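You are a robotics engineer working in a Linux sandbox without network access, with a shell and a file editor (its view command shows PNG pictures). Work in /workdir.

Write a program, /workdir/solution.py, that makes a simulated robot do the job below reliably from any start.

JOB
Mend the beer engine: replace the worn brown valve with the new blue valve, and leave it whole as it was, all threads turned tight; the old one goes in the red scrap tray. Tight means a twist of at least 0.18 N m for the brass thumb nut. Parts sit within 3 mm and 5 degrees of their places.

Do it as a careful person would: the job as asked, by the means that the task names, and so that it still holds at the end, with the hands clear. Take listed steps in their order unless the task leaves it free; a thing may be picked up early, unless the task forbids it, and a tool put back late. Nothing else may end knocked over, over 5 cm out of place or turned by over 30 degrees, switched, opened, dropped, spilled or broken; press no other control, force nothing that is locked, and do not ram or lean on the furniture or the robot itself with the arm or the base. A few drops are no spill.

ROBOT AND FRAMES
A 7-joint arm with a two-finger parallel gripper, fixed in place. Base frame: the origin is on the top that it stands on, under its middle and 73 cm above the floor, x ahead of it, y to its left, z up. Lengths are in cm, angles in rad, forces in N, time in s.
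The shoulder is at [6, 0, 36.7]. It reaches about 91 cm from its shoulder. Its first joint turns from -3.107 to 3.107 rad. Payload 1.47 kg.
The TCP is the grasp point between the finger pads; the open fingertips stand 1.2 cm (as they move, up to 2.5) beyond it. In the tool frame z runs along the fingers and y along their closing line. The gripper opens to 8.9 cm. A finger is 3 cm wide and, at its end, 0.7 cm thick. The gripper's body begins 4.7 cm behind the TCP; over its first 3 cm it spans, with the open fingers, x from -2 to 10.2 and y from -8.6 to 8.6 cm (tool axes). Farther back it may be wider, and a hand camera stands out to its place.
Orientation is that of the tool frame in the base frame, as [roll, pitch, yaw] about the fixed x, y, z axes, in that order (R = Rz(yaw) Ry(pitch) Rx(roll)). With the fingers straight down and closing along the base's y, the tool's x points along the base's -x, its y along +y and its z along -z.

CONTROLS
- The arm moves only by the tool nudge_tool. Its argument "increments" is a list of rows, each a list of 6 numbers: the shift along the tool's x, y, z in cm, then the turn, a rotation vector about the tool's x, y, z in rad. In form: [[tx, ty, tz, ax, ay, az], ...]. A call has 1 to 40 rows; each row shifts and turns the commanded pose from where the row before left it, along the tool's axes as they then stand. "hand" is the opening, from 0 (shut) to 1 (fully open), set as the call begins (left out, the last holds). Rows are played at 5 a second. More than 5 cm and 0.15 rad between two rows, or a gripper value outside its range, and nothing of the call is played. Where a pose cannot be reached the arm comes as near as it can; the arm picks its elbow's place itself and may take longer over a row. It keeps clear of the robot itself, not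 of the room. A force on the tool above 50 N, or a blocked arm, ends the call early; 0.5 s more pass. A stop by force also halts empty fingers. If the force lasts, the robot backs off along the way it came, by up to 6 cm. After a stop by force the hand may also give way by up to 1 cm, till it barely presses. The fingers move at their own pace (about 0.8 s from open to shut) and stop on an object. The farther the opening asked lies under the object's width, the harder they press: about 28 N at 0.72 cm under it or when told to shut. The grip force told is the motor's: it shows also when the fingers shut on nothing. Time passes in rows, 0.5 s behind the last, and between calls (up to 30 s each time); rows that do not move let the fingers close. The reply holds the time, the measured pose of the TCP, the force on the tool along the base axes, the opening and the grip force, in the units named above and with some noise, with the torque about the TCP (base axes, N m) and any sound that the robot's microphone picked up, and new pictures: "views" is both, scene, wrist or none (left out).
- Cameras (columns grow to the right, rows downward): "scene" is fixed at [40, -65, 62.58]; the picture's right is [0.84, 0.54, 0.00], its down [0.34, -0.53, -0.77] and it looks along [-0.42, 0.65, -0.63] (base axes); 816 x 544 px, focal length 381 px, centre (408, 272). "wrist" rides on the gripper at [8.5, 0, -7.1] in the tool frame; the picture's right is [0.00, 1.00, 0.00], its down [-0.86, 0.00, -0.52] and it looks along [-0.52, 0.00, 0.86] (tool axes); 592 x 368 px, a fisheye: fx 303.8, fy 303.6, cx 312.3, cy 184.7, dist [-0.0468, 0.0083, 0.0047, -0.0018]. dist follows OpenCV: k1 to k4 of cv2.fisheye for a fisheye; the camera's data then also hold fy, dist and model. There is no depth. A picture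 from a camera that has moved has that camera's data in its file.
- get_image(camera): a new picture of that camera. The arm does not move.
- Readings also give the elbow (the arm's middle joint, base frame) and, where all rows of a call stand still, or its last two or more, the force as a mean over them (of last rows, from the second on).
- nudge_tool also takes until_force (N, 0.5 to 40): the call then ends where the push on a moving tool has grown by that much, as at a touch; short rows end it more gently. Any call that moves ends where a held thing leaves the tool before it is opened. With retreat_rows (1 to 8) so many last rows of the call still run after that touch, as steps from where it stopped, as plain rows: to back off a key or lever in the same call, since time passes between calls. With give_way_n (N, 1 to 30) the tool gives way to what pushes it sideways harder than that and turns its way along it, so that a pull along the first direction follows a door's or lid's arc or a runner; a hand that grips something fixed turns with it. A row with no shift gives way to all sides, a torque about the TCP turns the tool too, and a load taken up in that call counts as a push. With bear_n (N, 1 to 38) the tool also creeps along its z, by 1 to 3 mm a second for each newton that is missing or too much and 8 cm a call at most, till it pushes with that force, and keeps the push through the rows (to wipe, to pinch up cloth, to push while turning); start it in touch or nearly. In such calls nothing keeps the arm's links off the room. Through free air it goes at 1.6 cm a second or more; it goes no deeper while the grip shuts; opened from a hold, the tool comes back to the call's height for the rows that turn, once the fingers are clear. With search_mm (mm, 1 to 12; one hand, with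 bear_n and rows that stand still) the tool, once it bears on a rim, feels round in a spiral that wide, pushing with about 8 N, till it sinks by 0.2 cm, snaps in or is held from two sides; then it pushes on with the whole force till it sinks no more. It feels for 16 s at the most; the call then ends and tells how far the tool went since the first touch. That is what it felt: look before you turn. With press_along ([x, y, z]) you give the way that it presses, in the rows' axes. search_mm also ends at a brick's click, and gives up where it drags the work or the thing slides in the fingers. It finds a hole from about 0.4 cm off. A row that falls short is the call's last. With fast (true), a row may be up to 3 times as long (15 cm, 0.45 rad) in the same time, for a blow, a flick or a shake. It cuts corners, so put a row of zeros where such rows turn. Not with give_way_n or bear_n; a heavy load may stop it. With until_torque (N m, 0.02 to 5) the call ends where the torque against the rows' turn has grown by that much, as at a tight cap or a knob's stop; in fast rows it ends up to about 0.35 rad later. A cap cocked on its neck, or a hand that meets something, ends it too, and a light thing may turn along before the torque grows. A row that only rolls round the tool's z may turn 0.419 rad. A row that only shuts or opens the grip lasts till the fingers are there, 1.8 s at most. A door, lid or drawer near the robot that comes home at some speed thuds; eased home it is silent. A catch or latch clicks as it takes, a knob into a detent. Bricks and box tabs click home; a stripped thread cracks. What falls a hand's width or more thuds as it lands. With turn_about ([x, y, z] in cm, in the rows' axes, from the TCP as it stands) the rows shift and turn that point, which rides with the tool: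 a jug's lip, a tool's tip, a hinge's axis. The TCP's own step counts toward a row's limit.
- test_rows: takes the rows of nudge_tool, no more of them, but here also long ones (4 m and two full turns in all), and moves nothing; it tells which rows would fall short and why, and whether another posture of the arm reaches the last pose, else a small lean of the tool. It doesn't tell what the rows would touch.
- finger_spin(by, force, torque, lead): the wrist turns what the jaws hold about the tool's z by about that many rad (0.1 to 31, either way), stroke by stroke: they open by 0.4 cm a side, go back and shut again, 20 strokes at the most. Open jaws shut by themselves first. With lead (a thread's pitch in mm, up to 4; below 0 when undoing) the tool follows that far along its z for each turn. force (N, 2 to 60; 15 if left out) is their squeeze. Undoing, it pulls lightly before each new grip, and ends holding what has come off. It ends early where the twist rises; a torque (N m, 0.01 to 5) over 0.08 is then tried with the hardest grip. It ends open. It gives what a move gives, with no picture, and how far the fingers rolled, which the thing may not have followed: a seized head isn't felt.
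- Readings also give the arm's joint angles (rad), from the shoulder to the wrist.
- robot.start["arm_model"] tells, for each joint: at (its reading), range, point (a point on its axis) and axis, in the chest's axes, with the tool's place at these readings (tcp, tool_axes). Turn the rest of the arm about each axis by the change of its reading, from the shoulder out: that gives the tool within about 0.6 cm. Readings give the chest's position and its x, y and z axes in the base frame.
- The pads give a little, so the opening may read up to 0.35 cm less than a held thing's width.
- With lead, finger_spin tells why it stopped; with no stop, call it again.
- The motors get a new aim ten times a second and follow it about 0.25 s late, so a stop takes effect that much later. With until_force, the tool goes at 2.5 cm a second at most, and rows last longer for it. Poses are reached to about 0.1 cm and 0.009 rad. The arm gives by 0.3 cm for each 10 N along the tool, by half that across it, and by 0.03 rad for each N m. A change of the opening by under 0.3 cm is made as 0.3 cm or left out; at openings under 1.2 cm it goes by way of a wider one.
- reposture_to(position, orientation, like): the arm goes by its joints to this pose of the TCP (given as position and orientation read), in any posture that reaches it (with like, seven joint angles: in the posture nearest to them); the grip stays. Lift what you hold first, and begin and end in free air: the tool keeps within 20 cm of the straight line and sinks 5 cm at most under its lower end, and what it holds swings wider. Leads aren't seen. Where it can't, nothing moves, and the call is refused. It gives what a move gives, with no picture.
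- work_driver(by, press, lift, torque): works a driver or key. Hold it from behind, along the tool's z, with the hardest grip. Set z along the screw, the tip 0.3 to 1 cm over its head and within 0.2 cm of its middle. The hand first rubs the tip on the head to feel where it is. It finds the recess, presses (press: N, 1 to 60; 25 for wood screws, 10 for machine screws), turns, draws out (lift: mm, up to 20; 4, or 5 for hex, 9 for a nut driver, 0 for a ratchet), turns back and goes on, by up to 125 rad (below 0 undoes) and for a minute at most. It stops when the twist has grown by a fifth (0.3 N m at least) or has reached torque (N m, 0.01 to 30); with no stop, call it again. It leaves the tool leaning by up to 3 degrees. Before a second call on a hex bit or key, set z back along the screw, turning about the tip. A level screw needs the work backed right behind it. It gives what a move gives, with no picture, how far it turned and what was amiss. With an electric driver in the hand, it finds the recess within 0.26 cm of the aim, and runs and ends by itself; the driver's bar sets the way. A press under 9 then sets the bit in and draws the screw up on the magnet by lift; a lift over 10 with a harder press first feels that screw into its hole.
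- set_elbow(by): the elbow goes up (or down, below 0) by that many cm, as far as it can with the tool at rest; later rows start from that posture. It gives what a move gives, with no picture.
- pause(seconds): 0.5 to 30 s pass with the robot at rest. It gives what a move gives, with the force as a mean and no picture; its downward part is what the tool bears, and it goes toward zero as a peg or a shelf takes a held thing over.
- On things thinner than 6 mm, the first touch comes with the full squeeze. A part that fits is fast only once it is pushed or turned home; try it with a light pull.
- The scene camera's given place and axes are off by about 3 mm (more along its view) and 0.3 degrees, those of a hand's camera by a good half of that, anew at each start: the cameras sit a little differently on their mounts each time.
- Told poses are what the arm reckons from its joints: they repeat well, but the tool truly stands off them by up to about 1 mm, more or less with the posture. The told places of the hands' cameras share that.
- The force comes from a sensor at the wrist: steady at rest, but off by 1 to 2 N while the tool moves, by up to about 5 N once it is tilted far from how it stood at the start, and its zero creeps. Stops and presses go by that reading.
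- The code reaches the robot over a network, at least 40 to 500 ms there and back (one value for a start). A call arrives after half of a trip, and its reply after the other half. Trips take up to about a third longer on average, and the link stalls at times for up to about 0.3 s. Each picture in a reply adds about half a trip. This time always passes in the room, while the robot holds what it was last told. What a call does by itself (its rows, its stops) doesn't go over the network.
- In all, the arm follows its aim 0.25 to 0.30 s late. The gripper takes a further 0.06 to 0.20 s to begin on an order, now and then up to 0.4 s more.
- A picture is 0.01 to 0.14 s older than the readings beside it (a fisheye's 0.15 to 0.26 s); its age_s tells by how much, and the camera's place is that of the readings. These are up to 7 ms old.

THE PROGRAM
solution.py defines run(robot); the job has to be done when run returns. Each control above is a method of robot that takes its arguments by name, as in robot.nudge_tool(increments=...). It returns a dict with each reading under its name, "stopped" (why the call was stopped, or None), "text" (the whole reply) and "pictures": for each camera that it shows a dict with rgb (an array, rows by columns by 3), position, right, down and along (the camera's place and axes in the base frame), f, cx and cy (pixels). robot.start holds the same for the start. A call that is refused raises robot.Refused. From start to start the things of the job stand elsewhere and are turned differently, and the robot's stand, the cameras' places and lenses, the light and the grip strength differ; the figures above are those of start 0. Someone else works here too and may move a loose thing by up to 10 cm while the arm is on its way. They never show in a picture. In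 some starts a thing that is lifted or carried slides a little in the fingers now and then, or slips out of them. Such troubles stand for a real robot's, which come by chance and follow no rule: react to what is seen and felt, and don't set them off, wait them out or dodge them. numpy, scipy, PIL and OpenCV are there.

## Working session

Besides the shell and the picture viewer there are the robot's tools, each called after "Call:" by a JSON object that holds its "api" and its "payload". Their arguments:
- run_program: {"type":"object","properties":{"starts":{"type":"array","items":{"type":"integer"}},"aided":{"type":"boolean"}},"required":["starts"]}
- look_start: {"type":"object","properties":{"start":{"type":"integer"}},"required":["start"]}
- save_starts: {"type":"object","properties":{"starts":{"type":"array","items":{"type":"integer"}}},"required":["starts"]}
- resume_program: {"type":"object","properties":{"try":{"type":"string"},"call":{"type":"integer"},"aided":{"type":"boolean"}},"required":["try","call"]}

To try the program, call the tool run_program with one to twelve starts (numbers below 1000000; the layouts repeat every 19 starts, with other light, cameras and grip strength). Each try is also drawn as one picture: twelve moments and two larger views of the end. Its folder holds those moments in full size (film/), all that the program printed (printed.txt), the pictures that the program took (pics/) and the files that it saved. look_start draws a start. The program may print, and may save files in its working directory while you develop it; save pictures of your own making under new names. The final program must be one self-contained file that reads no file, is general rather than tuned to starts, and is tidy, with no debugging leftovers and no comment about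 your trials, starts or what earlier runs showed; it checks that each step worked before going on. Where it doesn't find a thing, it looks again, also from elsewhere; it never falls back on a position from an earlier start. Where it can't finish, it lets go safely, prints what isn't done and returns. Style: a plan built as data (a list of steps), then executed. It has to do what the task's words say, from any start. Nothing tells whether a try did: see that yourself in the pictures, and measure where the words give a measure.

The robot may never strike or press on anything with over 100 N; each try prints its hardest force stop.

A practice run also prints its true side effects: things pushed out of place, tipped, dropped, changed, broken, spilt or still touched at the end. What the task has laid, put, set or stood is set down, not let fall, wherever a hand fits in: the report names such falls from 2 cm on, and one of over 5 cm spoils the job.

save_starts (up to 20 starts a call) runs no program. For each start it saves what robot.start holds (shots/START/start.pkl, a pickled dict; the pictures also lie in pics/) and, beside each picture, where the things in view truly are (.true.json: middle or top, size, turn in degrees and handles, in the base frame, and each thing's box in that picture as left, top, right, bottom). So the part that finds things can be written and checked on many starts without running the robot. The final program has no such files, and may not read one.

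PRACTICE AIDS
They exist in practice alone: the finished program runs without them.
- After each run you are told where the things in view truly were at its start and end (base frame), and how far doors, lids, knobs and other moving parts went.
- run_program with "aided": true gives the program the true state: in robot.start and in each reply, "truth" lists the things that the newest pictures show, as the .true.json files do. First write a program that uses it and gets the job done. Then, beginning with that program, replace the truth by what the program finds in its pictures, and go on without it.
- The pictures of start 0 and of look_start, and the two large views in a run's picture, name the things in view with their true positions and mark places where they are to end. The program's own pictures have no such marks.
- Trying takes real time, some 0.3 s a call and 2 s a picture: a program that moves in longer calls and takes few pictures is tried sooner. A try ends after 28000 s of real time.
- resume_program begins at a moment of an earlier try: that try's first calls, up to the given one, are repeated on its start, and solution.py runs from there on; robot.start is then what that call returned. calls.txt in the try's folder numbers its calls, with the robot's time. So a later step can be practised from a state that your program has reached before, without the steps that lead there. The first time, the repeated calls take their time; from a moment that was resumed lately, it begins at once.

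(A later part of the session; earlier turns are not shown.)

View /workdir/tmp/scene_0.png

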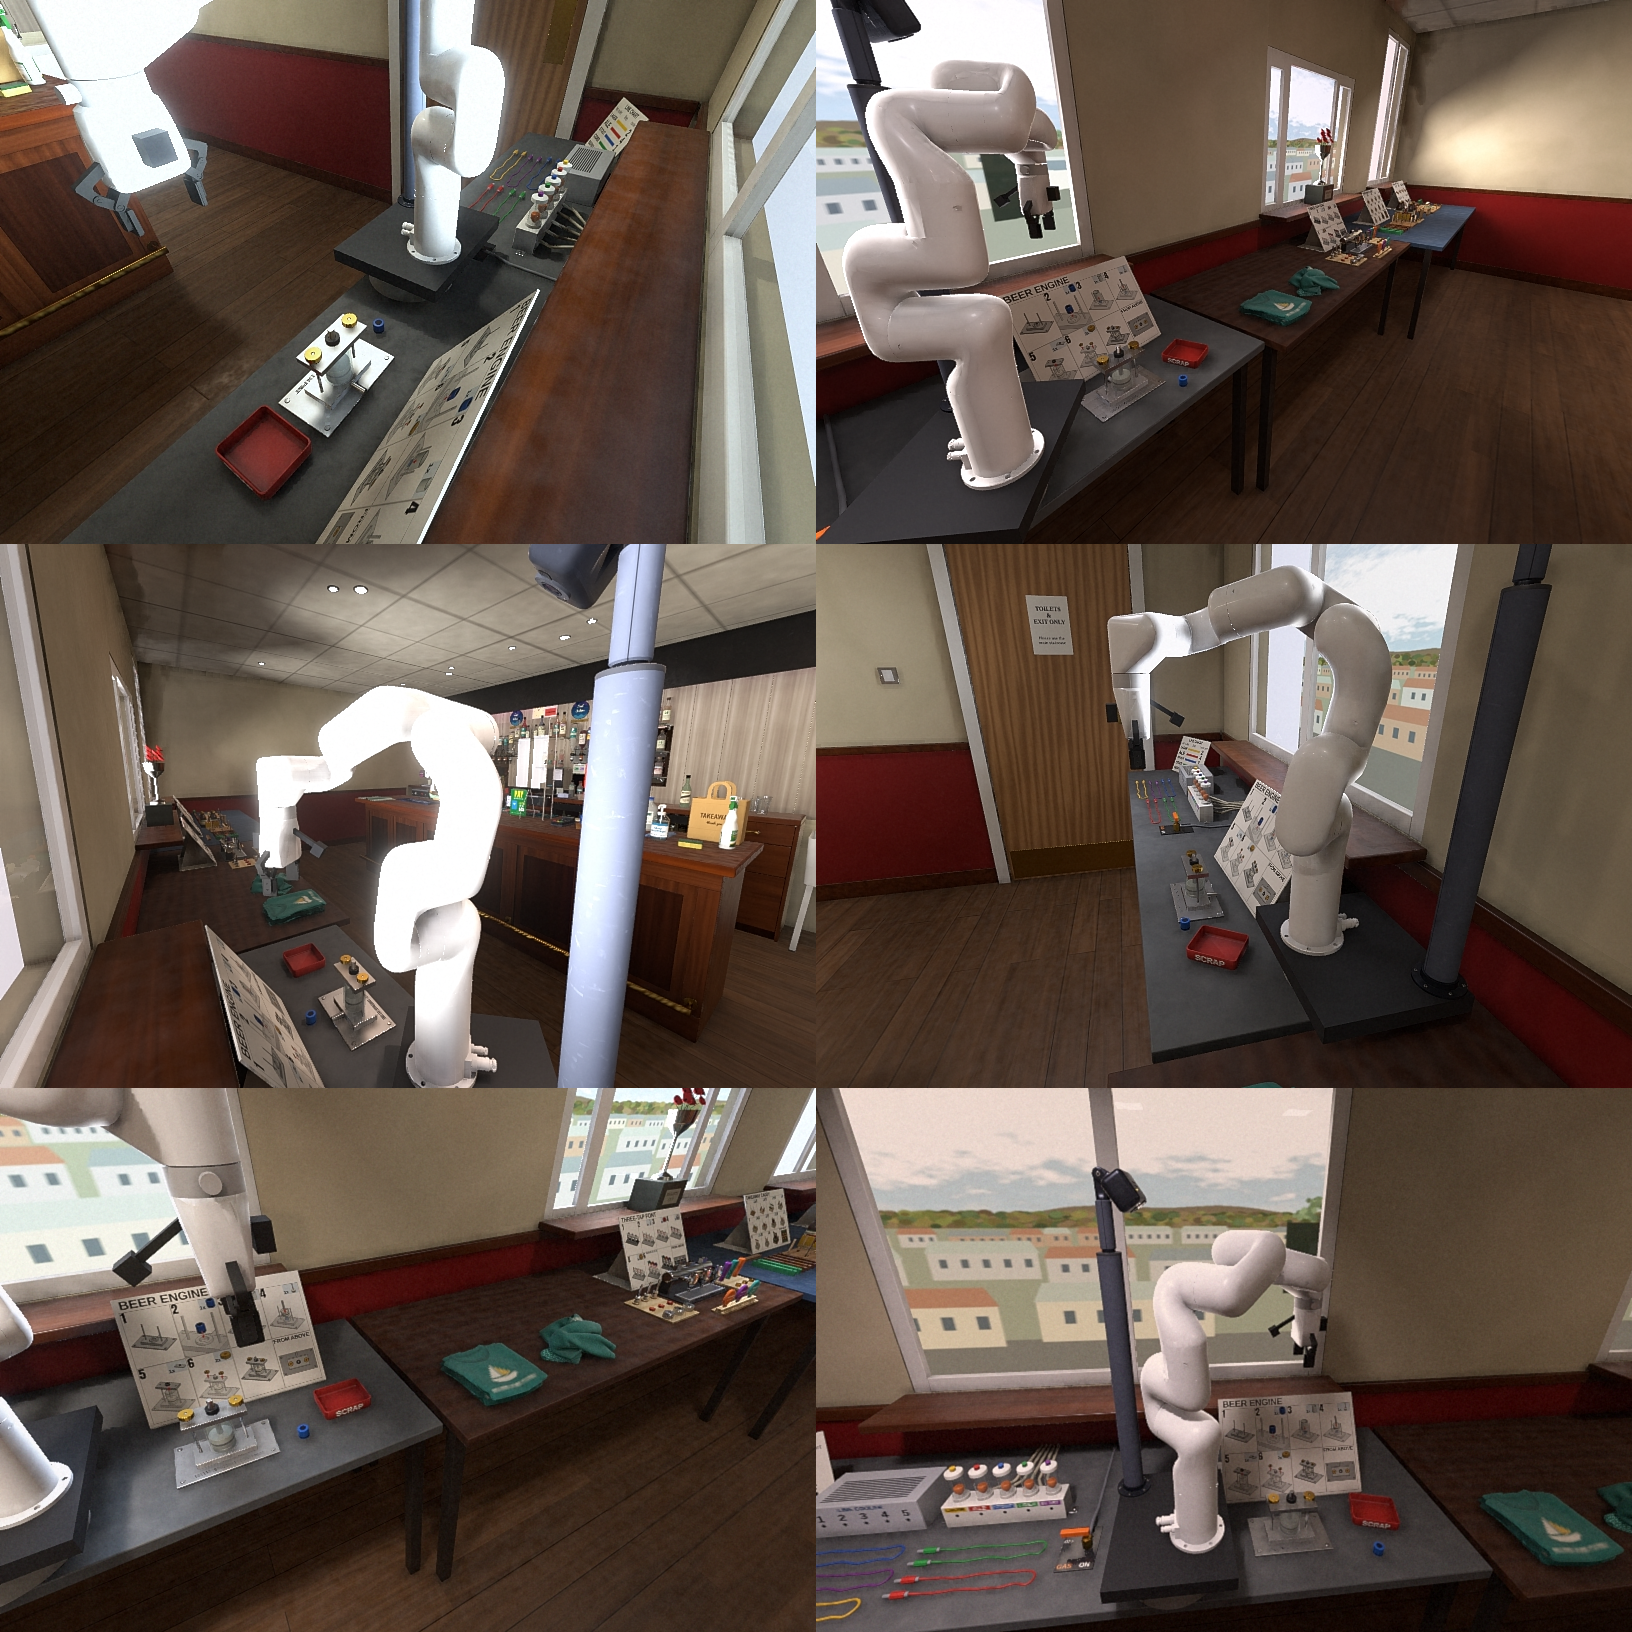

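View /workdir/tmp/wrist_0.png

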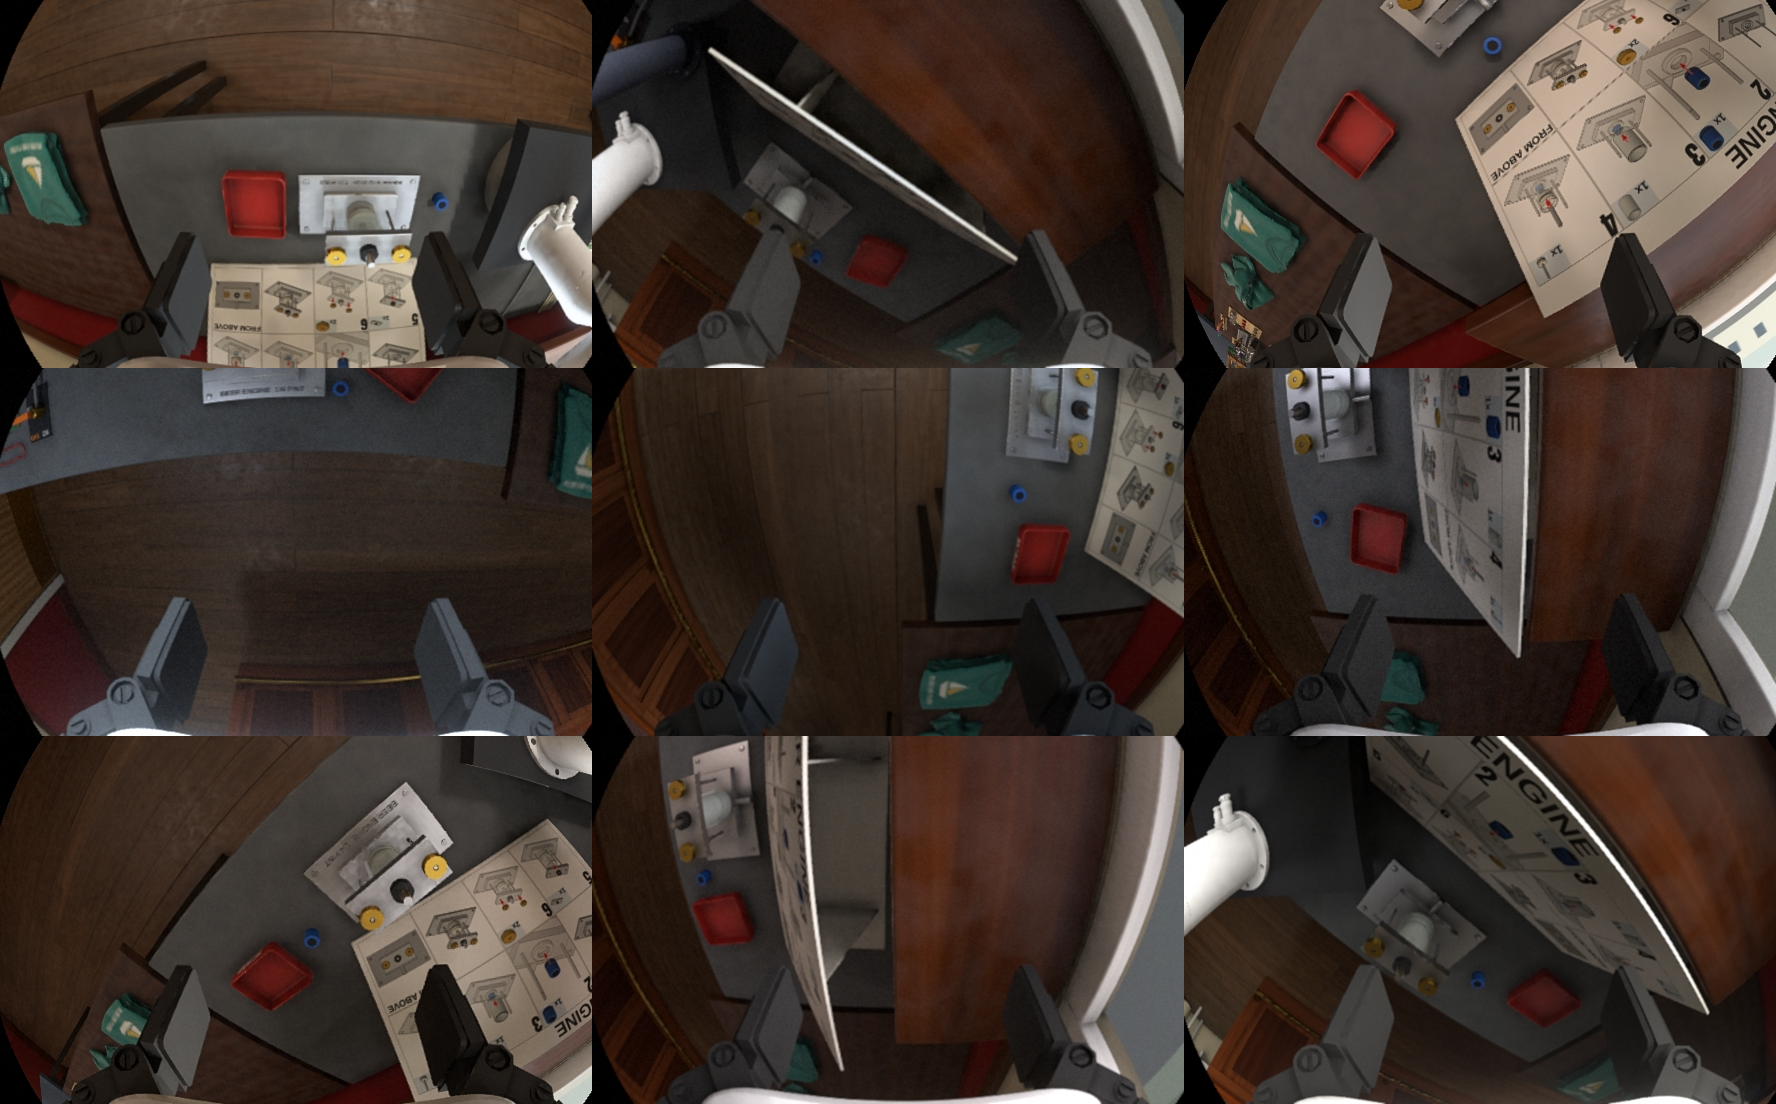

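View /workdir/tmp/scene_6.png

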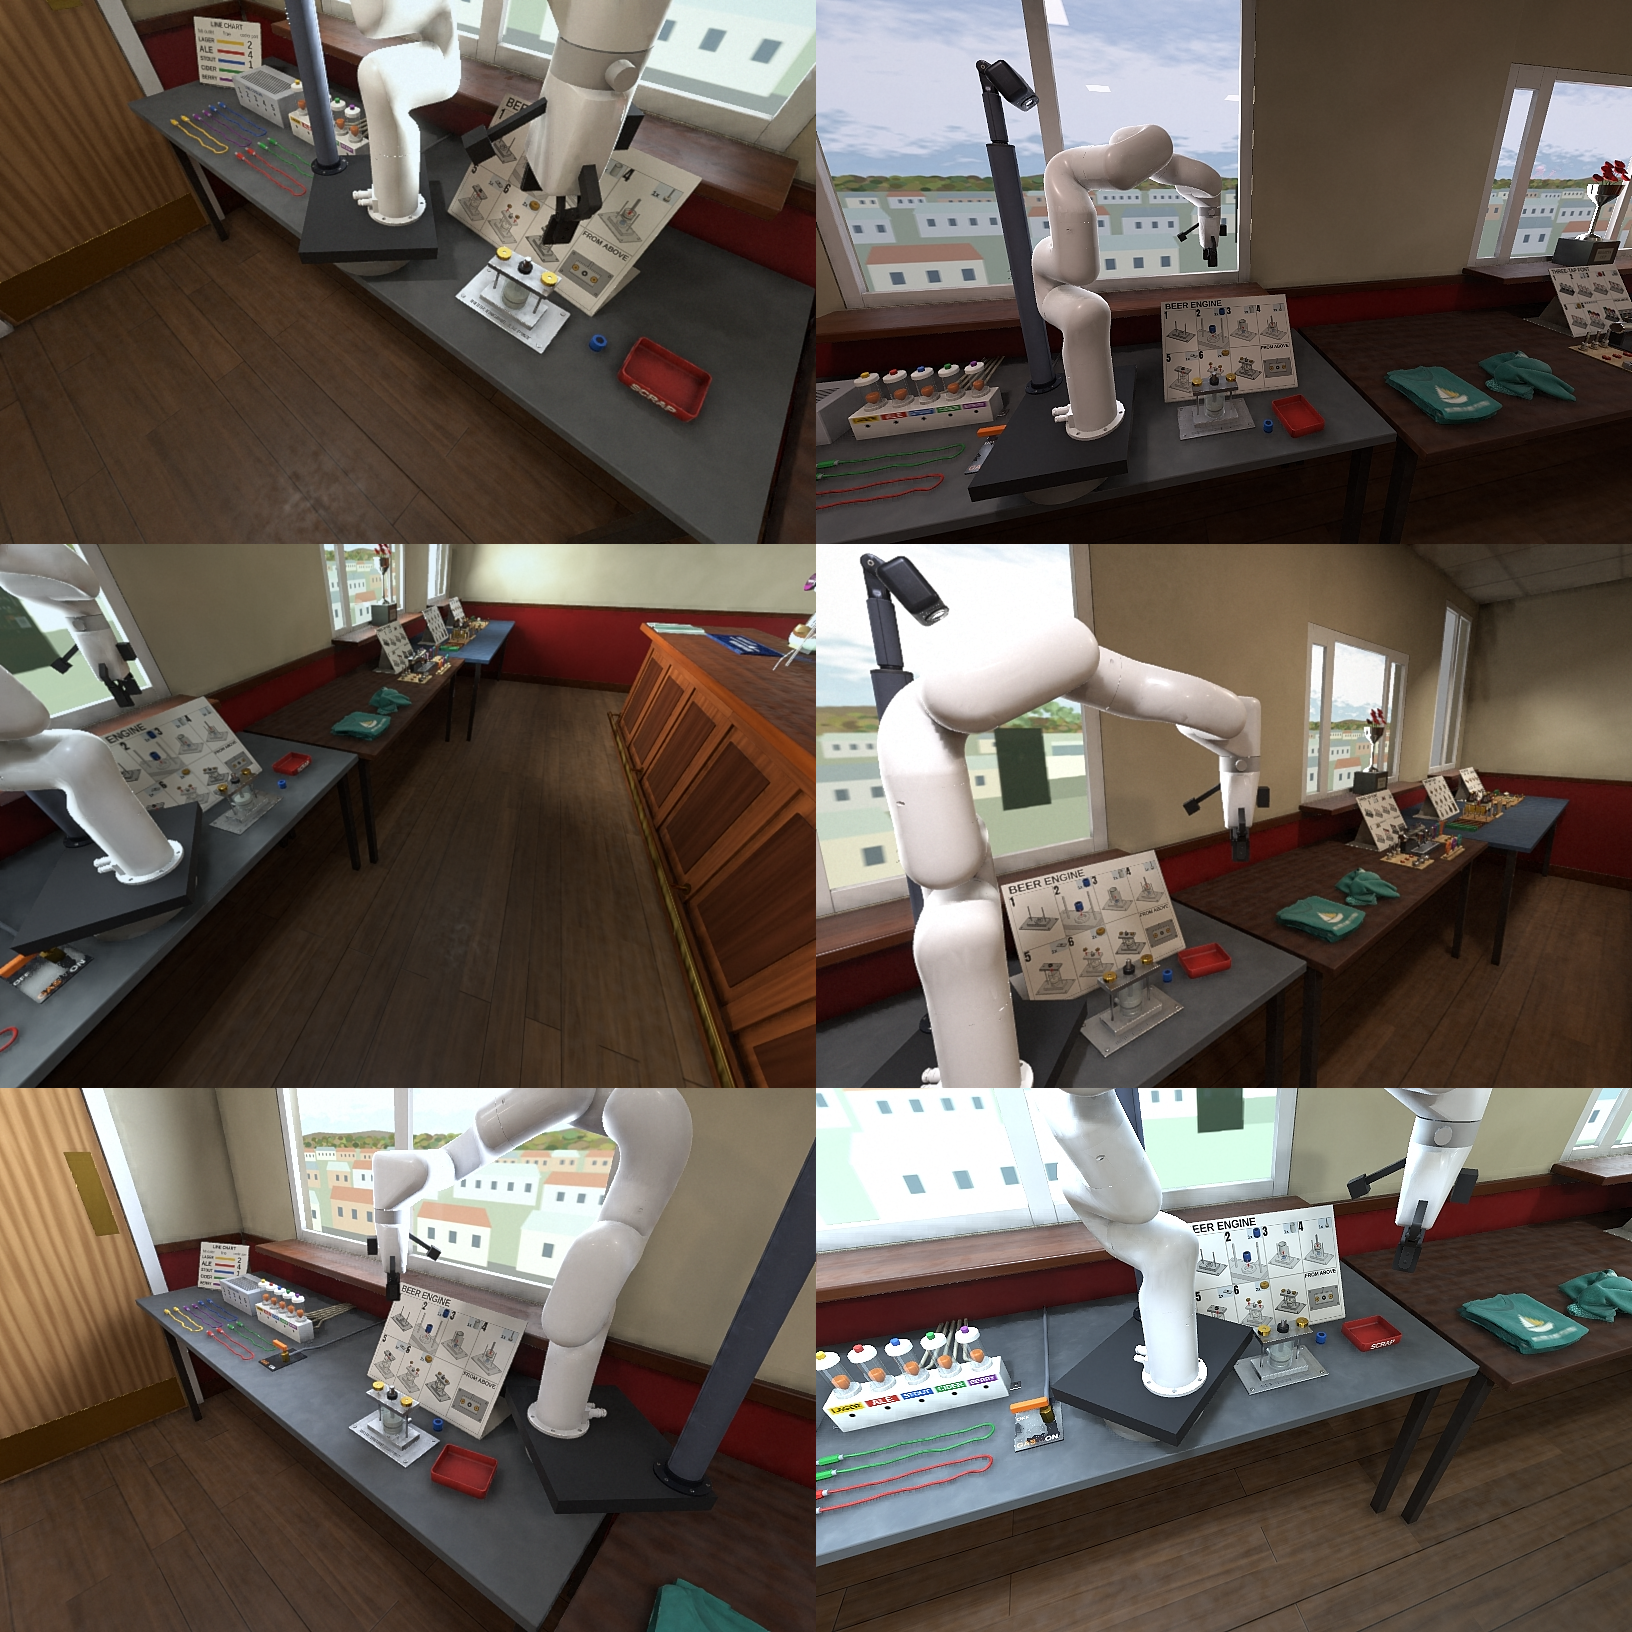

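View /workdir/tmp/scene_12.png

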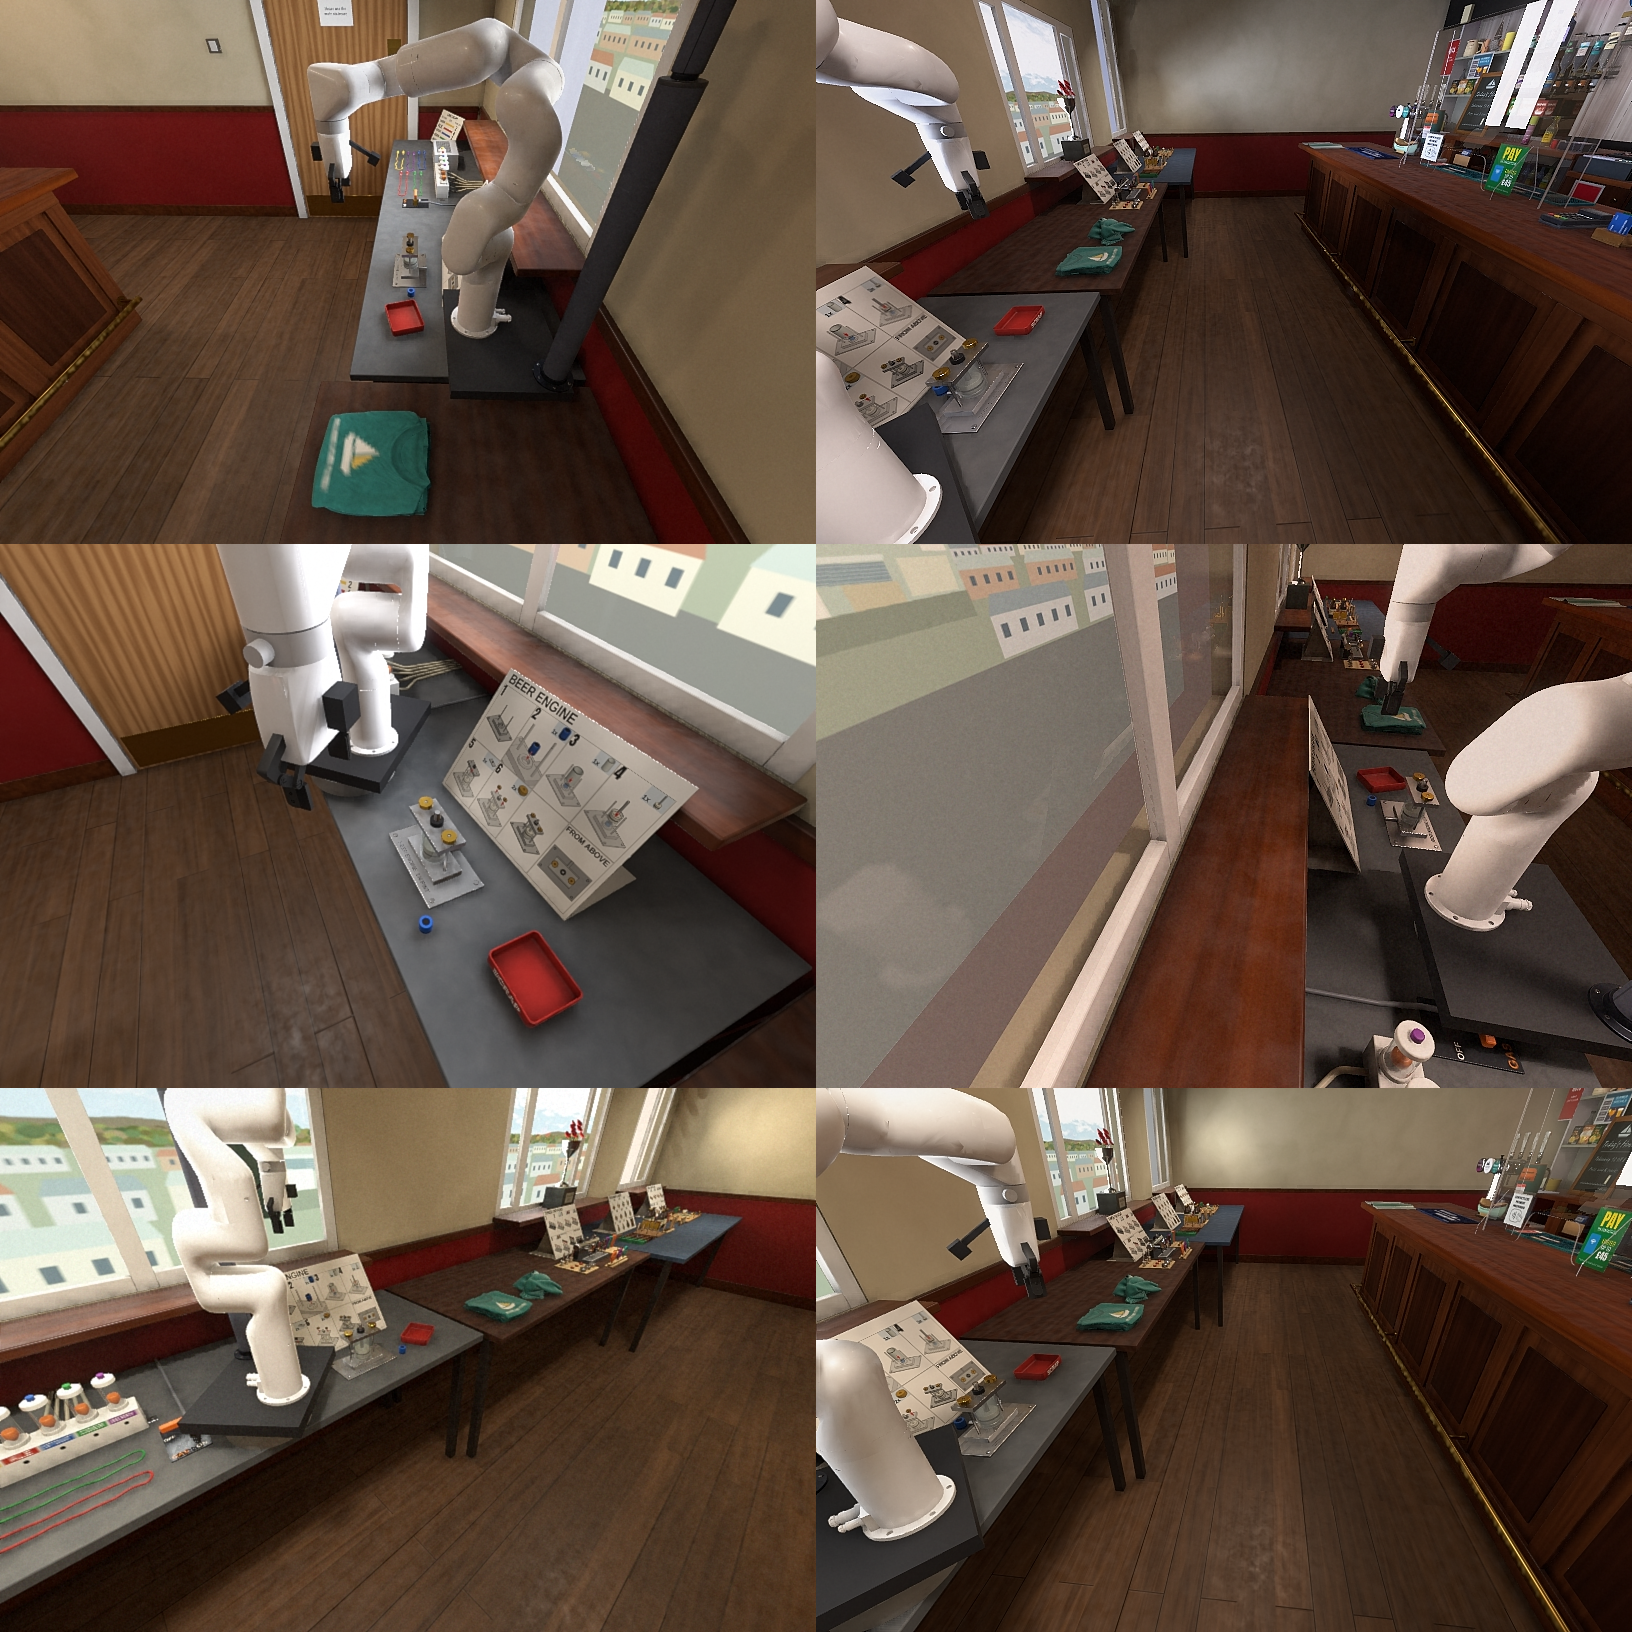

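```bash
cd /workdir; cat > lib0.py <<'E'
import numpy as np, pickle
from scipy.spatial.transform import Rotation as Rot
def rot(r): return Rot.from_euler('xyz', r['orientation']).as_matrix()
def down(yaw):
    "tool x (camera side) points along yaw"
    x=np.array([np.cos(yaw),np.sin(yaw),0]); z=np.array([0,0,-1.])
    return np.column_stack([x,np.cross(z,x),z])
class Arm:
    def __init__(s,robot):
        s.r=robot; s.last=robot.start; s.n=0
    @property
    def p(s): return np.array(s.last['position'],float)
    @property
    def R(s): return rot(s.last)
    def rows(s,p,R,step=3.0,astep=0.12,p0=None,R0=None):
        p0=s.p if p0 is None else p0; R0=s.R if R0 is None else R0
        rv=Rot.from_matrix(R0.T@R).as_rotvec()
        n=int(max(1,np.ceil(np.linalg.norm(p-p0)/step),np.ceil(np.linalg.norm(rv)/astep)))
        out=[];Rk=R0
        for k in range(n):
            out.append([*(Rk.T@((p-p0)/n)),*(rv/n)]); Rk=Rk@Rot.from_rotvec(rv/n).as_matrix()
        return [[float(v) for v in r] for r in out]
    def do(s,name,quiet=False,**k):
        s.last=getattr(s.r,name)(**k); s.n+=1
        if not quiet: print(s.n,name,{a:b for a,b in k.items() if a!='increments'},'\n   ',s.last['text'].replace('\n',' | '))
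        return s.last
    def go(s,p,R=None,step=3.0,**k):
        R=s.R if R is None else R
        rows=s.rows(np.array(p,float),R,step)
        while rows:
            kk=dict(k)
            if len(rows)>40: kk.pop('views',None)
            s.do('nudge_tool',increments=rows[:40],**kk); rows=rows[40:]
            if s.last['stopped']: break
        return s.last
E
cat > ex1.py <<'E'
def run(robot):
    a=Arm(robot)
    c=np.array([35,5.7,0.])
    R=down(-np.pi/2)
    a.go([35,-5,35],R,views='both')
    a.go([35,5.7,22],R,views='wrist')
    a.go([35,5.7,17],R,views='both')
    a.go([35,-3,14],R,views='wrist')
    a.go([35,-8,14],R,views='wrist')
    Rt=R@Rot.from_rotvec([0,-0.6,0]).as_matrix()
    a.go([35,-2,10],Rt,views='both')
    for x in (28,37,46,55):
        a.go([x,-2,22],Rt)
        a.go([x,12,22],Rt,views='wrist')
    a.go([35,-2,22],Rt)
    a.go([35,-5,35],R)
E
cat lib0.py ex1.py > solution.py
```

```text
(no output)
```

Call:
{"api": "run_program", "payload": {"starts": [4], "aided": true}}

```text
start 4: the program ran to its end; ended at 29 s after 16 calls; force stops 0; side effects: none; picture: runs/002_start4/film.png
truly, at the start (base frame, cm): blue valve middle [51.0, 2.4, 1.2], turned -24.0 degrees; clear barrel middle [35.0, 5.7, 6.2], turned 0.0 degrees; piston middle [35.0, 5.7, 8.7], turned 0.0 degrees; top plate middle [35.0, 5.7, 11.4], turned 0.0 degrees; brass thumb nut middle [30.4, 5.7, 12.1], turned 0.0 degrees; brass thumb nut middle [39.6, 5.7, 12.1], turned 0.0 degrees; scrap tray top [63.0, 9.2, 0.4], turned 0.0 degrees
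truly, at the end (base frame, cm): blue valve middle [51.0, 2.4, 1.2], turned -24.0 degrees; clear barrel middle [35.0, 5.7, 6.2], turned 0.0 degrees; piston middle [35.0, 5.7, 8.7], turned 0.0 degrees; top plate middle [35.0, 5.7, 11.4], turned 0.0 degrees; brass thumb nut middle [30.4, 5.7, 12.1], turned 0.0 degrees; brass thumb nut middle [39.6, 5.7, 12.1], turned 0.0 degrees; scrap tray top [63.0, 9.2, 0.4], turned 0.0 degrees; leaflet middle [41.8, 30.6, 13.3], turned -1.0 degrees
of: [2.094, -3.84] | chest position: [-0.02, 0.01, 36.69] | chest axes: [[1.0, 0.0, 0.0], [0.0, 1.0, 0.0], [0.0, 0.0, 1.0]]
12 nudge_tool {'views': 'wrist'} 
    clock: 21.2 | position: [46.03, 12.08, 21.95] | orientation: [-3.141, 0.602, -1.571] | wrist_force: [0.0, -1.1, -0.2] | ft_torque: [0.16, -0.01, -0.02] | width: 8.89 | grasp_force: 0.2 | joint angles: [-0.309, 0.019, 0.354, 2.428, 0.831, 0.862, 1.005] | elbow: [11.79, 0.12, 65.9] | joints allow a turn about the tool's z of: [1.92, -4.014] | chest position: [-0.02, 0.01, 36.69] | chest axes: [[1.0, 0.0, 0.0], [0.0, 1.0, 0.0], [0.0, 0.0, 1.0]]
13 nudge_tool {} 
    clock: 23.0 | position: [55.03, -2.07, 22.05] | orientation: [3.14, 0.604, -1.571] | wrist_force: [-0.1, -1.1, -0.5] | ft_torque: [0.18, -0.02, -0.03] | width: 8.89 | grasp_force: 0.1 | joint angles: [-0.487, 0.335, 0.23, 1.998, 0.583, 1.07, 0.955] | elbow: [19.4, -5.7, 62.7] | joints allow a turn about the tool's z of: [2.094, -5.061] | chest position: [-0.02, 0.01, 36.69] | chest axes: [[1.0, 0.0, 0.0], [0.0, 1.0, 0.0], [0.0, 0.0, 1.0]]
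14 nudge_tool {'views': 'wrist'} 
    clock: 24.6 | position: [54.98, 12.02, 21.91] | orientation: [3.142, 0.591, -1.572] | wrist_force: [-0.1, -1.0, -0.1] | ft_torque: [0.13, -0.03, -0.03] | width: 8.89 | grasp_force: 0.0 | joint angles: [-0.291, 0.283, 0.342, 2.11, 0.679, 0.864, 1.133] | elbow: [18.92, -2.0, 63.5] | joints allow a turn about the tool's z of: [1.92, -5.411] | chest position: [-0.02, 0.01, 36.69] | chest axes: [[1.0, 0.0001, 0.0], [-0.0001, 1.0, 0.0], [0.0, 0.0, 1.0]]
15 nudge_tool {} 
    clock: 27.1 | position: [35.04, -1.99, 21.97] | orientation: [-3.137, 0.604, -1.572] | wrist_force: [-0.2, -0.9, -0.3] | ft_torque: [0.12, -0.04, -0.04] | width: 8.89 | grasp_force: 0.1 | joint angles: [-0.541, -0.237, 0.096, 2.667, 0.644, 1.096, 0.71] | elbow: [4.69, 1.39, 66.42] | joints allow a turn about the tool's z of: [2.443, -3.84] | chest position: [-0.02, 0.01, 36.69] | chest axes: [[1.0, 0.0, 0.0], [0.0, 1.0, 0.0], [0.0, 0.0, 1.0]]
16 nudge_tool {} 
    clock: 29.2 | position: [35.05, -4.96, 35.04] | orientation: [3.14, -0.003, -1.571] | wrist_force: [-0.1, -0.1, -0.4] | ft_torque: [0.0, -0.03, -0.01] | width: 8.89 | grasp_force: 0.1 | joint angles: [-0.513, -0.658, 0.283, 2.525, 0.176, 1.262, 1.229] | elbow: [-5.4, 8.08, 62.99] | joints allow a turn about the tool's z of: [0.175, -5.76] | chest position: [-0.02, 0.01, 36.69] | chest axes: [[1.0, 0.0, 0.0], [0.0, 1.0, 0.0], [0.0, 0.0, 1.0]]
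```

```bash
cd /workdir; ls runs/002_start4 runs/002_start4/pics runs/002_start4/film; head -c 3000 runs/002_start4/printed.txt; cat runs/002_start4/calls.txt | cut -c1-200
```

```text
runs/002_start4:
calls.txt
film
film.png
pics
printed.txt
solution.py

runs/002_start4/film:
00_0s.png
01_3s.png
02_3s.png
03_6s.png
04_11s.png
05_11s.png
06_16s.png
07_16s.png
08_21s.png
09_27s.png
10_27s.png
11_29s.png

runs/002_start4/pics:
000_scene.json
000_scene.png
000_wrist.json
000_wrist.png
001_scene.json
001_scene.png
001_wrist.json
001_wrist.png
002_wrist.json
002_wrist.png
003_scene.json
003_scene.png
003_wrist.json
003_wrist.png
004_wrist.json
004_wrist.png
005_wrist.json
005_wrist.png
006_scene.json
006_scene.png
006_wrist.json
006_wrist.png
008_wrist.json
008_wrist.png
011_wrist.json
011_wrist.png
013_wrist.json
013_wrist.png
016_wrist.json
016_wrist.png
1 nudge_tool {'views': 'both'} 
    clock: 3.4 | position: [34.99, -5.0, 35.12] | orientation: [3.139, -0.003, -1.569] | wrist_force: [0.2, -0.1, 0.0] | ft_torque: [0.01, 0.01, -0.01] | width: 8.89 | grasp_force: 0.1 | joint angles: [-0.415, -0.646, 0.201, 2.527, 0.124, 1.255, 1.278] | elbow: [-6.01, 6.41, 63.2] | joints allow a turn about the tool's z of: [0.524, -5.76] | chest position: [-0.02, 0.01, 36.69] | chest axes: [[1.0, 0.0, 0.0], [0.0, 1.0, 0.0], [0.0, 0.0, 1.0]]
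2 nudge_tool {'views': 'wrist'} 
    clock: 5.3 | position: [34.99, 5.77, 22.03] | orientation: [3.14, 0.003, -1.573] | wrist_force: [-0.3, 0.0, 0.0] | ft_torque: [0.0, -0.05, 0.0] | width: 8.89 | grasp_force: 0.0 | joint angles: [-0.265, -0.487, 0.485, 2.786, 0.309, 0.82, 1.531] | elbow: [-2.6, 4.91, 64.81] | joints allow a turn about the tool's z of: [1.396, -5.585] | chest position: [-0.02, 0.01, 36.69] | chest axes: [[1.0, 0.0, 0.0], [0.0, 1.0, 0.0], [0.0, 0.0, 1.0]]
3 nudge_tool {'views': 'both'} 
    clock: 6.4 | position: [35.07, 5.7, 17.03] | orientation: [-3.14, 0.0, -1.572] | wrist_force: [0.2, 0.1, 0.5] | ft_torque: [-0.03, 0.01, 0.0] | width: 8.89 | grasp_force: 0.0 | joint angles: [-0.291, -0.318, 0.541, 2.843, 0.293, 0.593, 1.555] | elbow: [2.11, 4.0, 65.91] | joints allow a turn about the tool's z of: [2.094, -5.585] | chest position: [-0.02, 0.01, 36.69] | chest axes: [[1.0, 0.0, 0.0], [0.0, 1.0, 0.0], [0.0, 0.0, 1.0]]
4 nudge_tool {'views': 'wrist'} 
    clock: 7.9 | position: [34.95, -3.07, 13.9] | orientation: [-3.14, 0.003, -1.573] | wrist_force: [-0.3, 0.1, 0.2] | ft_torque: [-0.02, -0.06, -0.01] | width: 8.89 | grasp_force: 0.1 | joint angles: [-0.457, -0.183, 0.393, 2.882, 0.175, 0.435, 1.344] | elbow: [6.4, 2.1, 66.41] | joints allow a turn about the tool's z of: [2.443, -4.712] | chest position: [-0.02, 0.01, 36.69] | chest axes: [[1.0, 0.0, 0.0], [0.0, 1.0, 0.0], [0.0, 0.0, 1.0]]
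5 nudge_tool {'views': 'wrist'} 
    clock: 8.9 | position: [35.04, -7.97, 14.02] | orientation: [-3.14, 0.002, -1.571] | wrist_force: [0.0, 0.4, -0.2] | ft_torque: [-0.06, -0.02, 0.0] | width: 8.89 | grasp_force: 0.0 | joint angles: [-0.545, -0.15, 0.302, 2.848, 0.11, 0.438, 1.225] | elbow: [7.32, 1.0, 66.4] | joints allow a turn about the tool's z of: [1.92, -4.363] | chest position: [-0.02, 0.01, 36.69] | chest axes: [[1.0, 0.0, 0.0], [0.0, 1.0, 0.0], [0.0, 0.0, 1.0]]
6 nudge_tool {'views': 'both'} 
    clock: 10.6 | position: [35.09, -1.95, 10.01] | orientation: [3.138, 0.599, -1.573] | wrist_force: [-0.2, -1.2, -0.2] | ft_torque: [0.17, -0.03, -0.03] | width: 8.89 | grasp_force: 0.2 | joint angles: [-0.527, 0.175, 0.152, 2.667, 0.84, 0.738, 0.443] | elbow: [15.2, -4.38, 64.7] | joints allow a turn about the tool's z of: [2.618, -3.491] | chest position: [-0.02, 0.01, 36.69] | chest axes: [[1.0, 0.0, 0.0], [0.0, 1.0, 0.0], [0.0, 0.0, 1.0]]
7 nudge_tool {} 
    clock: 12.3 | position: [27.84, -2.05, 21.98] | orientation: [3.14, 0.594, -1.574] | wrist_force: [0.0, -1.2, -0.1 3.4 s nudge_tool
2 5.3 s nudge_tool
3 6.4 s nudge_tool
4 7.9 s nudge_tool
5 8.9 s nudge_tool
6 10.6 s nudge_tool
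7 12.3 s nudge_tool
8 13.9 s nudge_tool
9 15.9 s nudge_tool
10 17.5 s nudge_tool
11 19.6 s nudge_tool
12 21.2 s nudge_tool
13 23.0 s nudge_tool
14 24.6 s nudge_tool
15 27.1 s nudge_tool
16 29.2 s nudge_tool
```

```bash
cd /workdir; cat > mont.py <<'E'
import sys,cv2,numpy as np
# mont.py out cols scale [crop x0,y0,x1,y1] files
out,cols,sc=sys.argv[1],int(sys.argv[2]),float(sys.argv[3]); fs=sys.argv[4:]
crop=None
if ',' in fs[0]: crop=[int(v) for v in fs[0].split(',')]; fs=fs[1:]
ims=[]
for f in fs:
    im=cv2.imread(f)
    if crop: im=im[crop[1]:crop[3],crop[0]:crop[2]]
    im=cv2.resize(im,None,fx=sc,fy=sc,interpolation=cv2.INTER_CUBIC if sc>=1 else cv2.INTER_AREA)
    if ims: im=cv2.resize(im,(ims[0].shape[1],ims[0].shape[0]))
    cv2.putText(im,f.split('/')[-1][:-4],(4,14),0,0.5,(0,255,255),1)
    ims.append(im)
while len(ims)%cols: ims.append(np.zeros_like(ims[0]))
cv2.imwrite(out,np.vstack([np.hstack(ims[r:r+cols]) for r in range(0,len(ims),cols)]))
E
P=runs/002_start4/pics; python3 mont.py tmp/a.png 2 1.4 $P/00[1-6]_wrist.png;  python3 mont.py tmp/b.png 2 1.5 $P/008_wrist.png $P/01*_wrist.png
```

```text
(no output)
```

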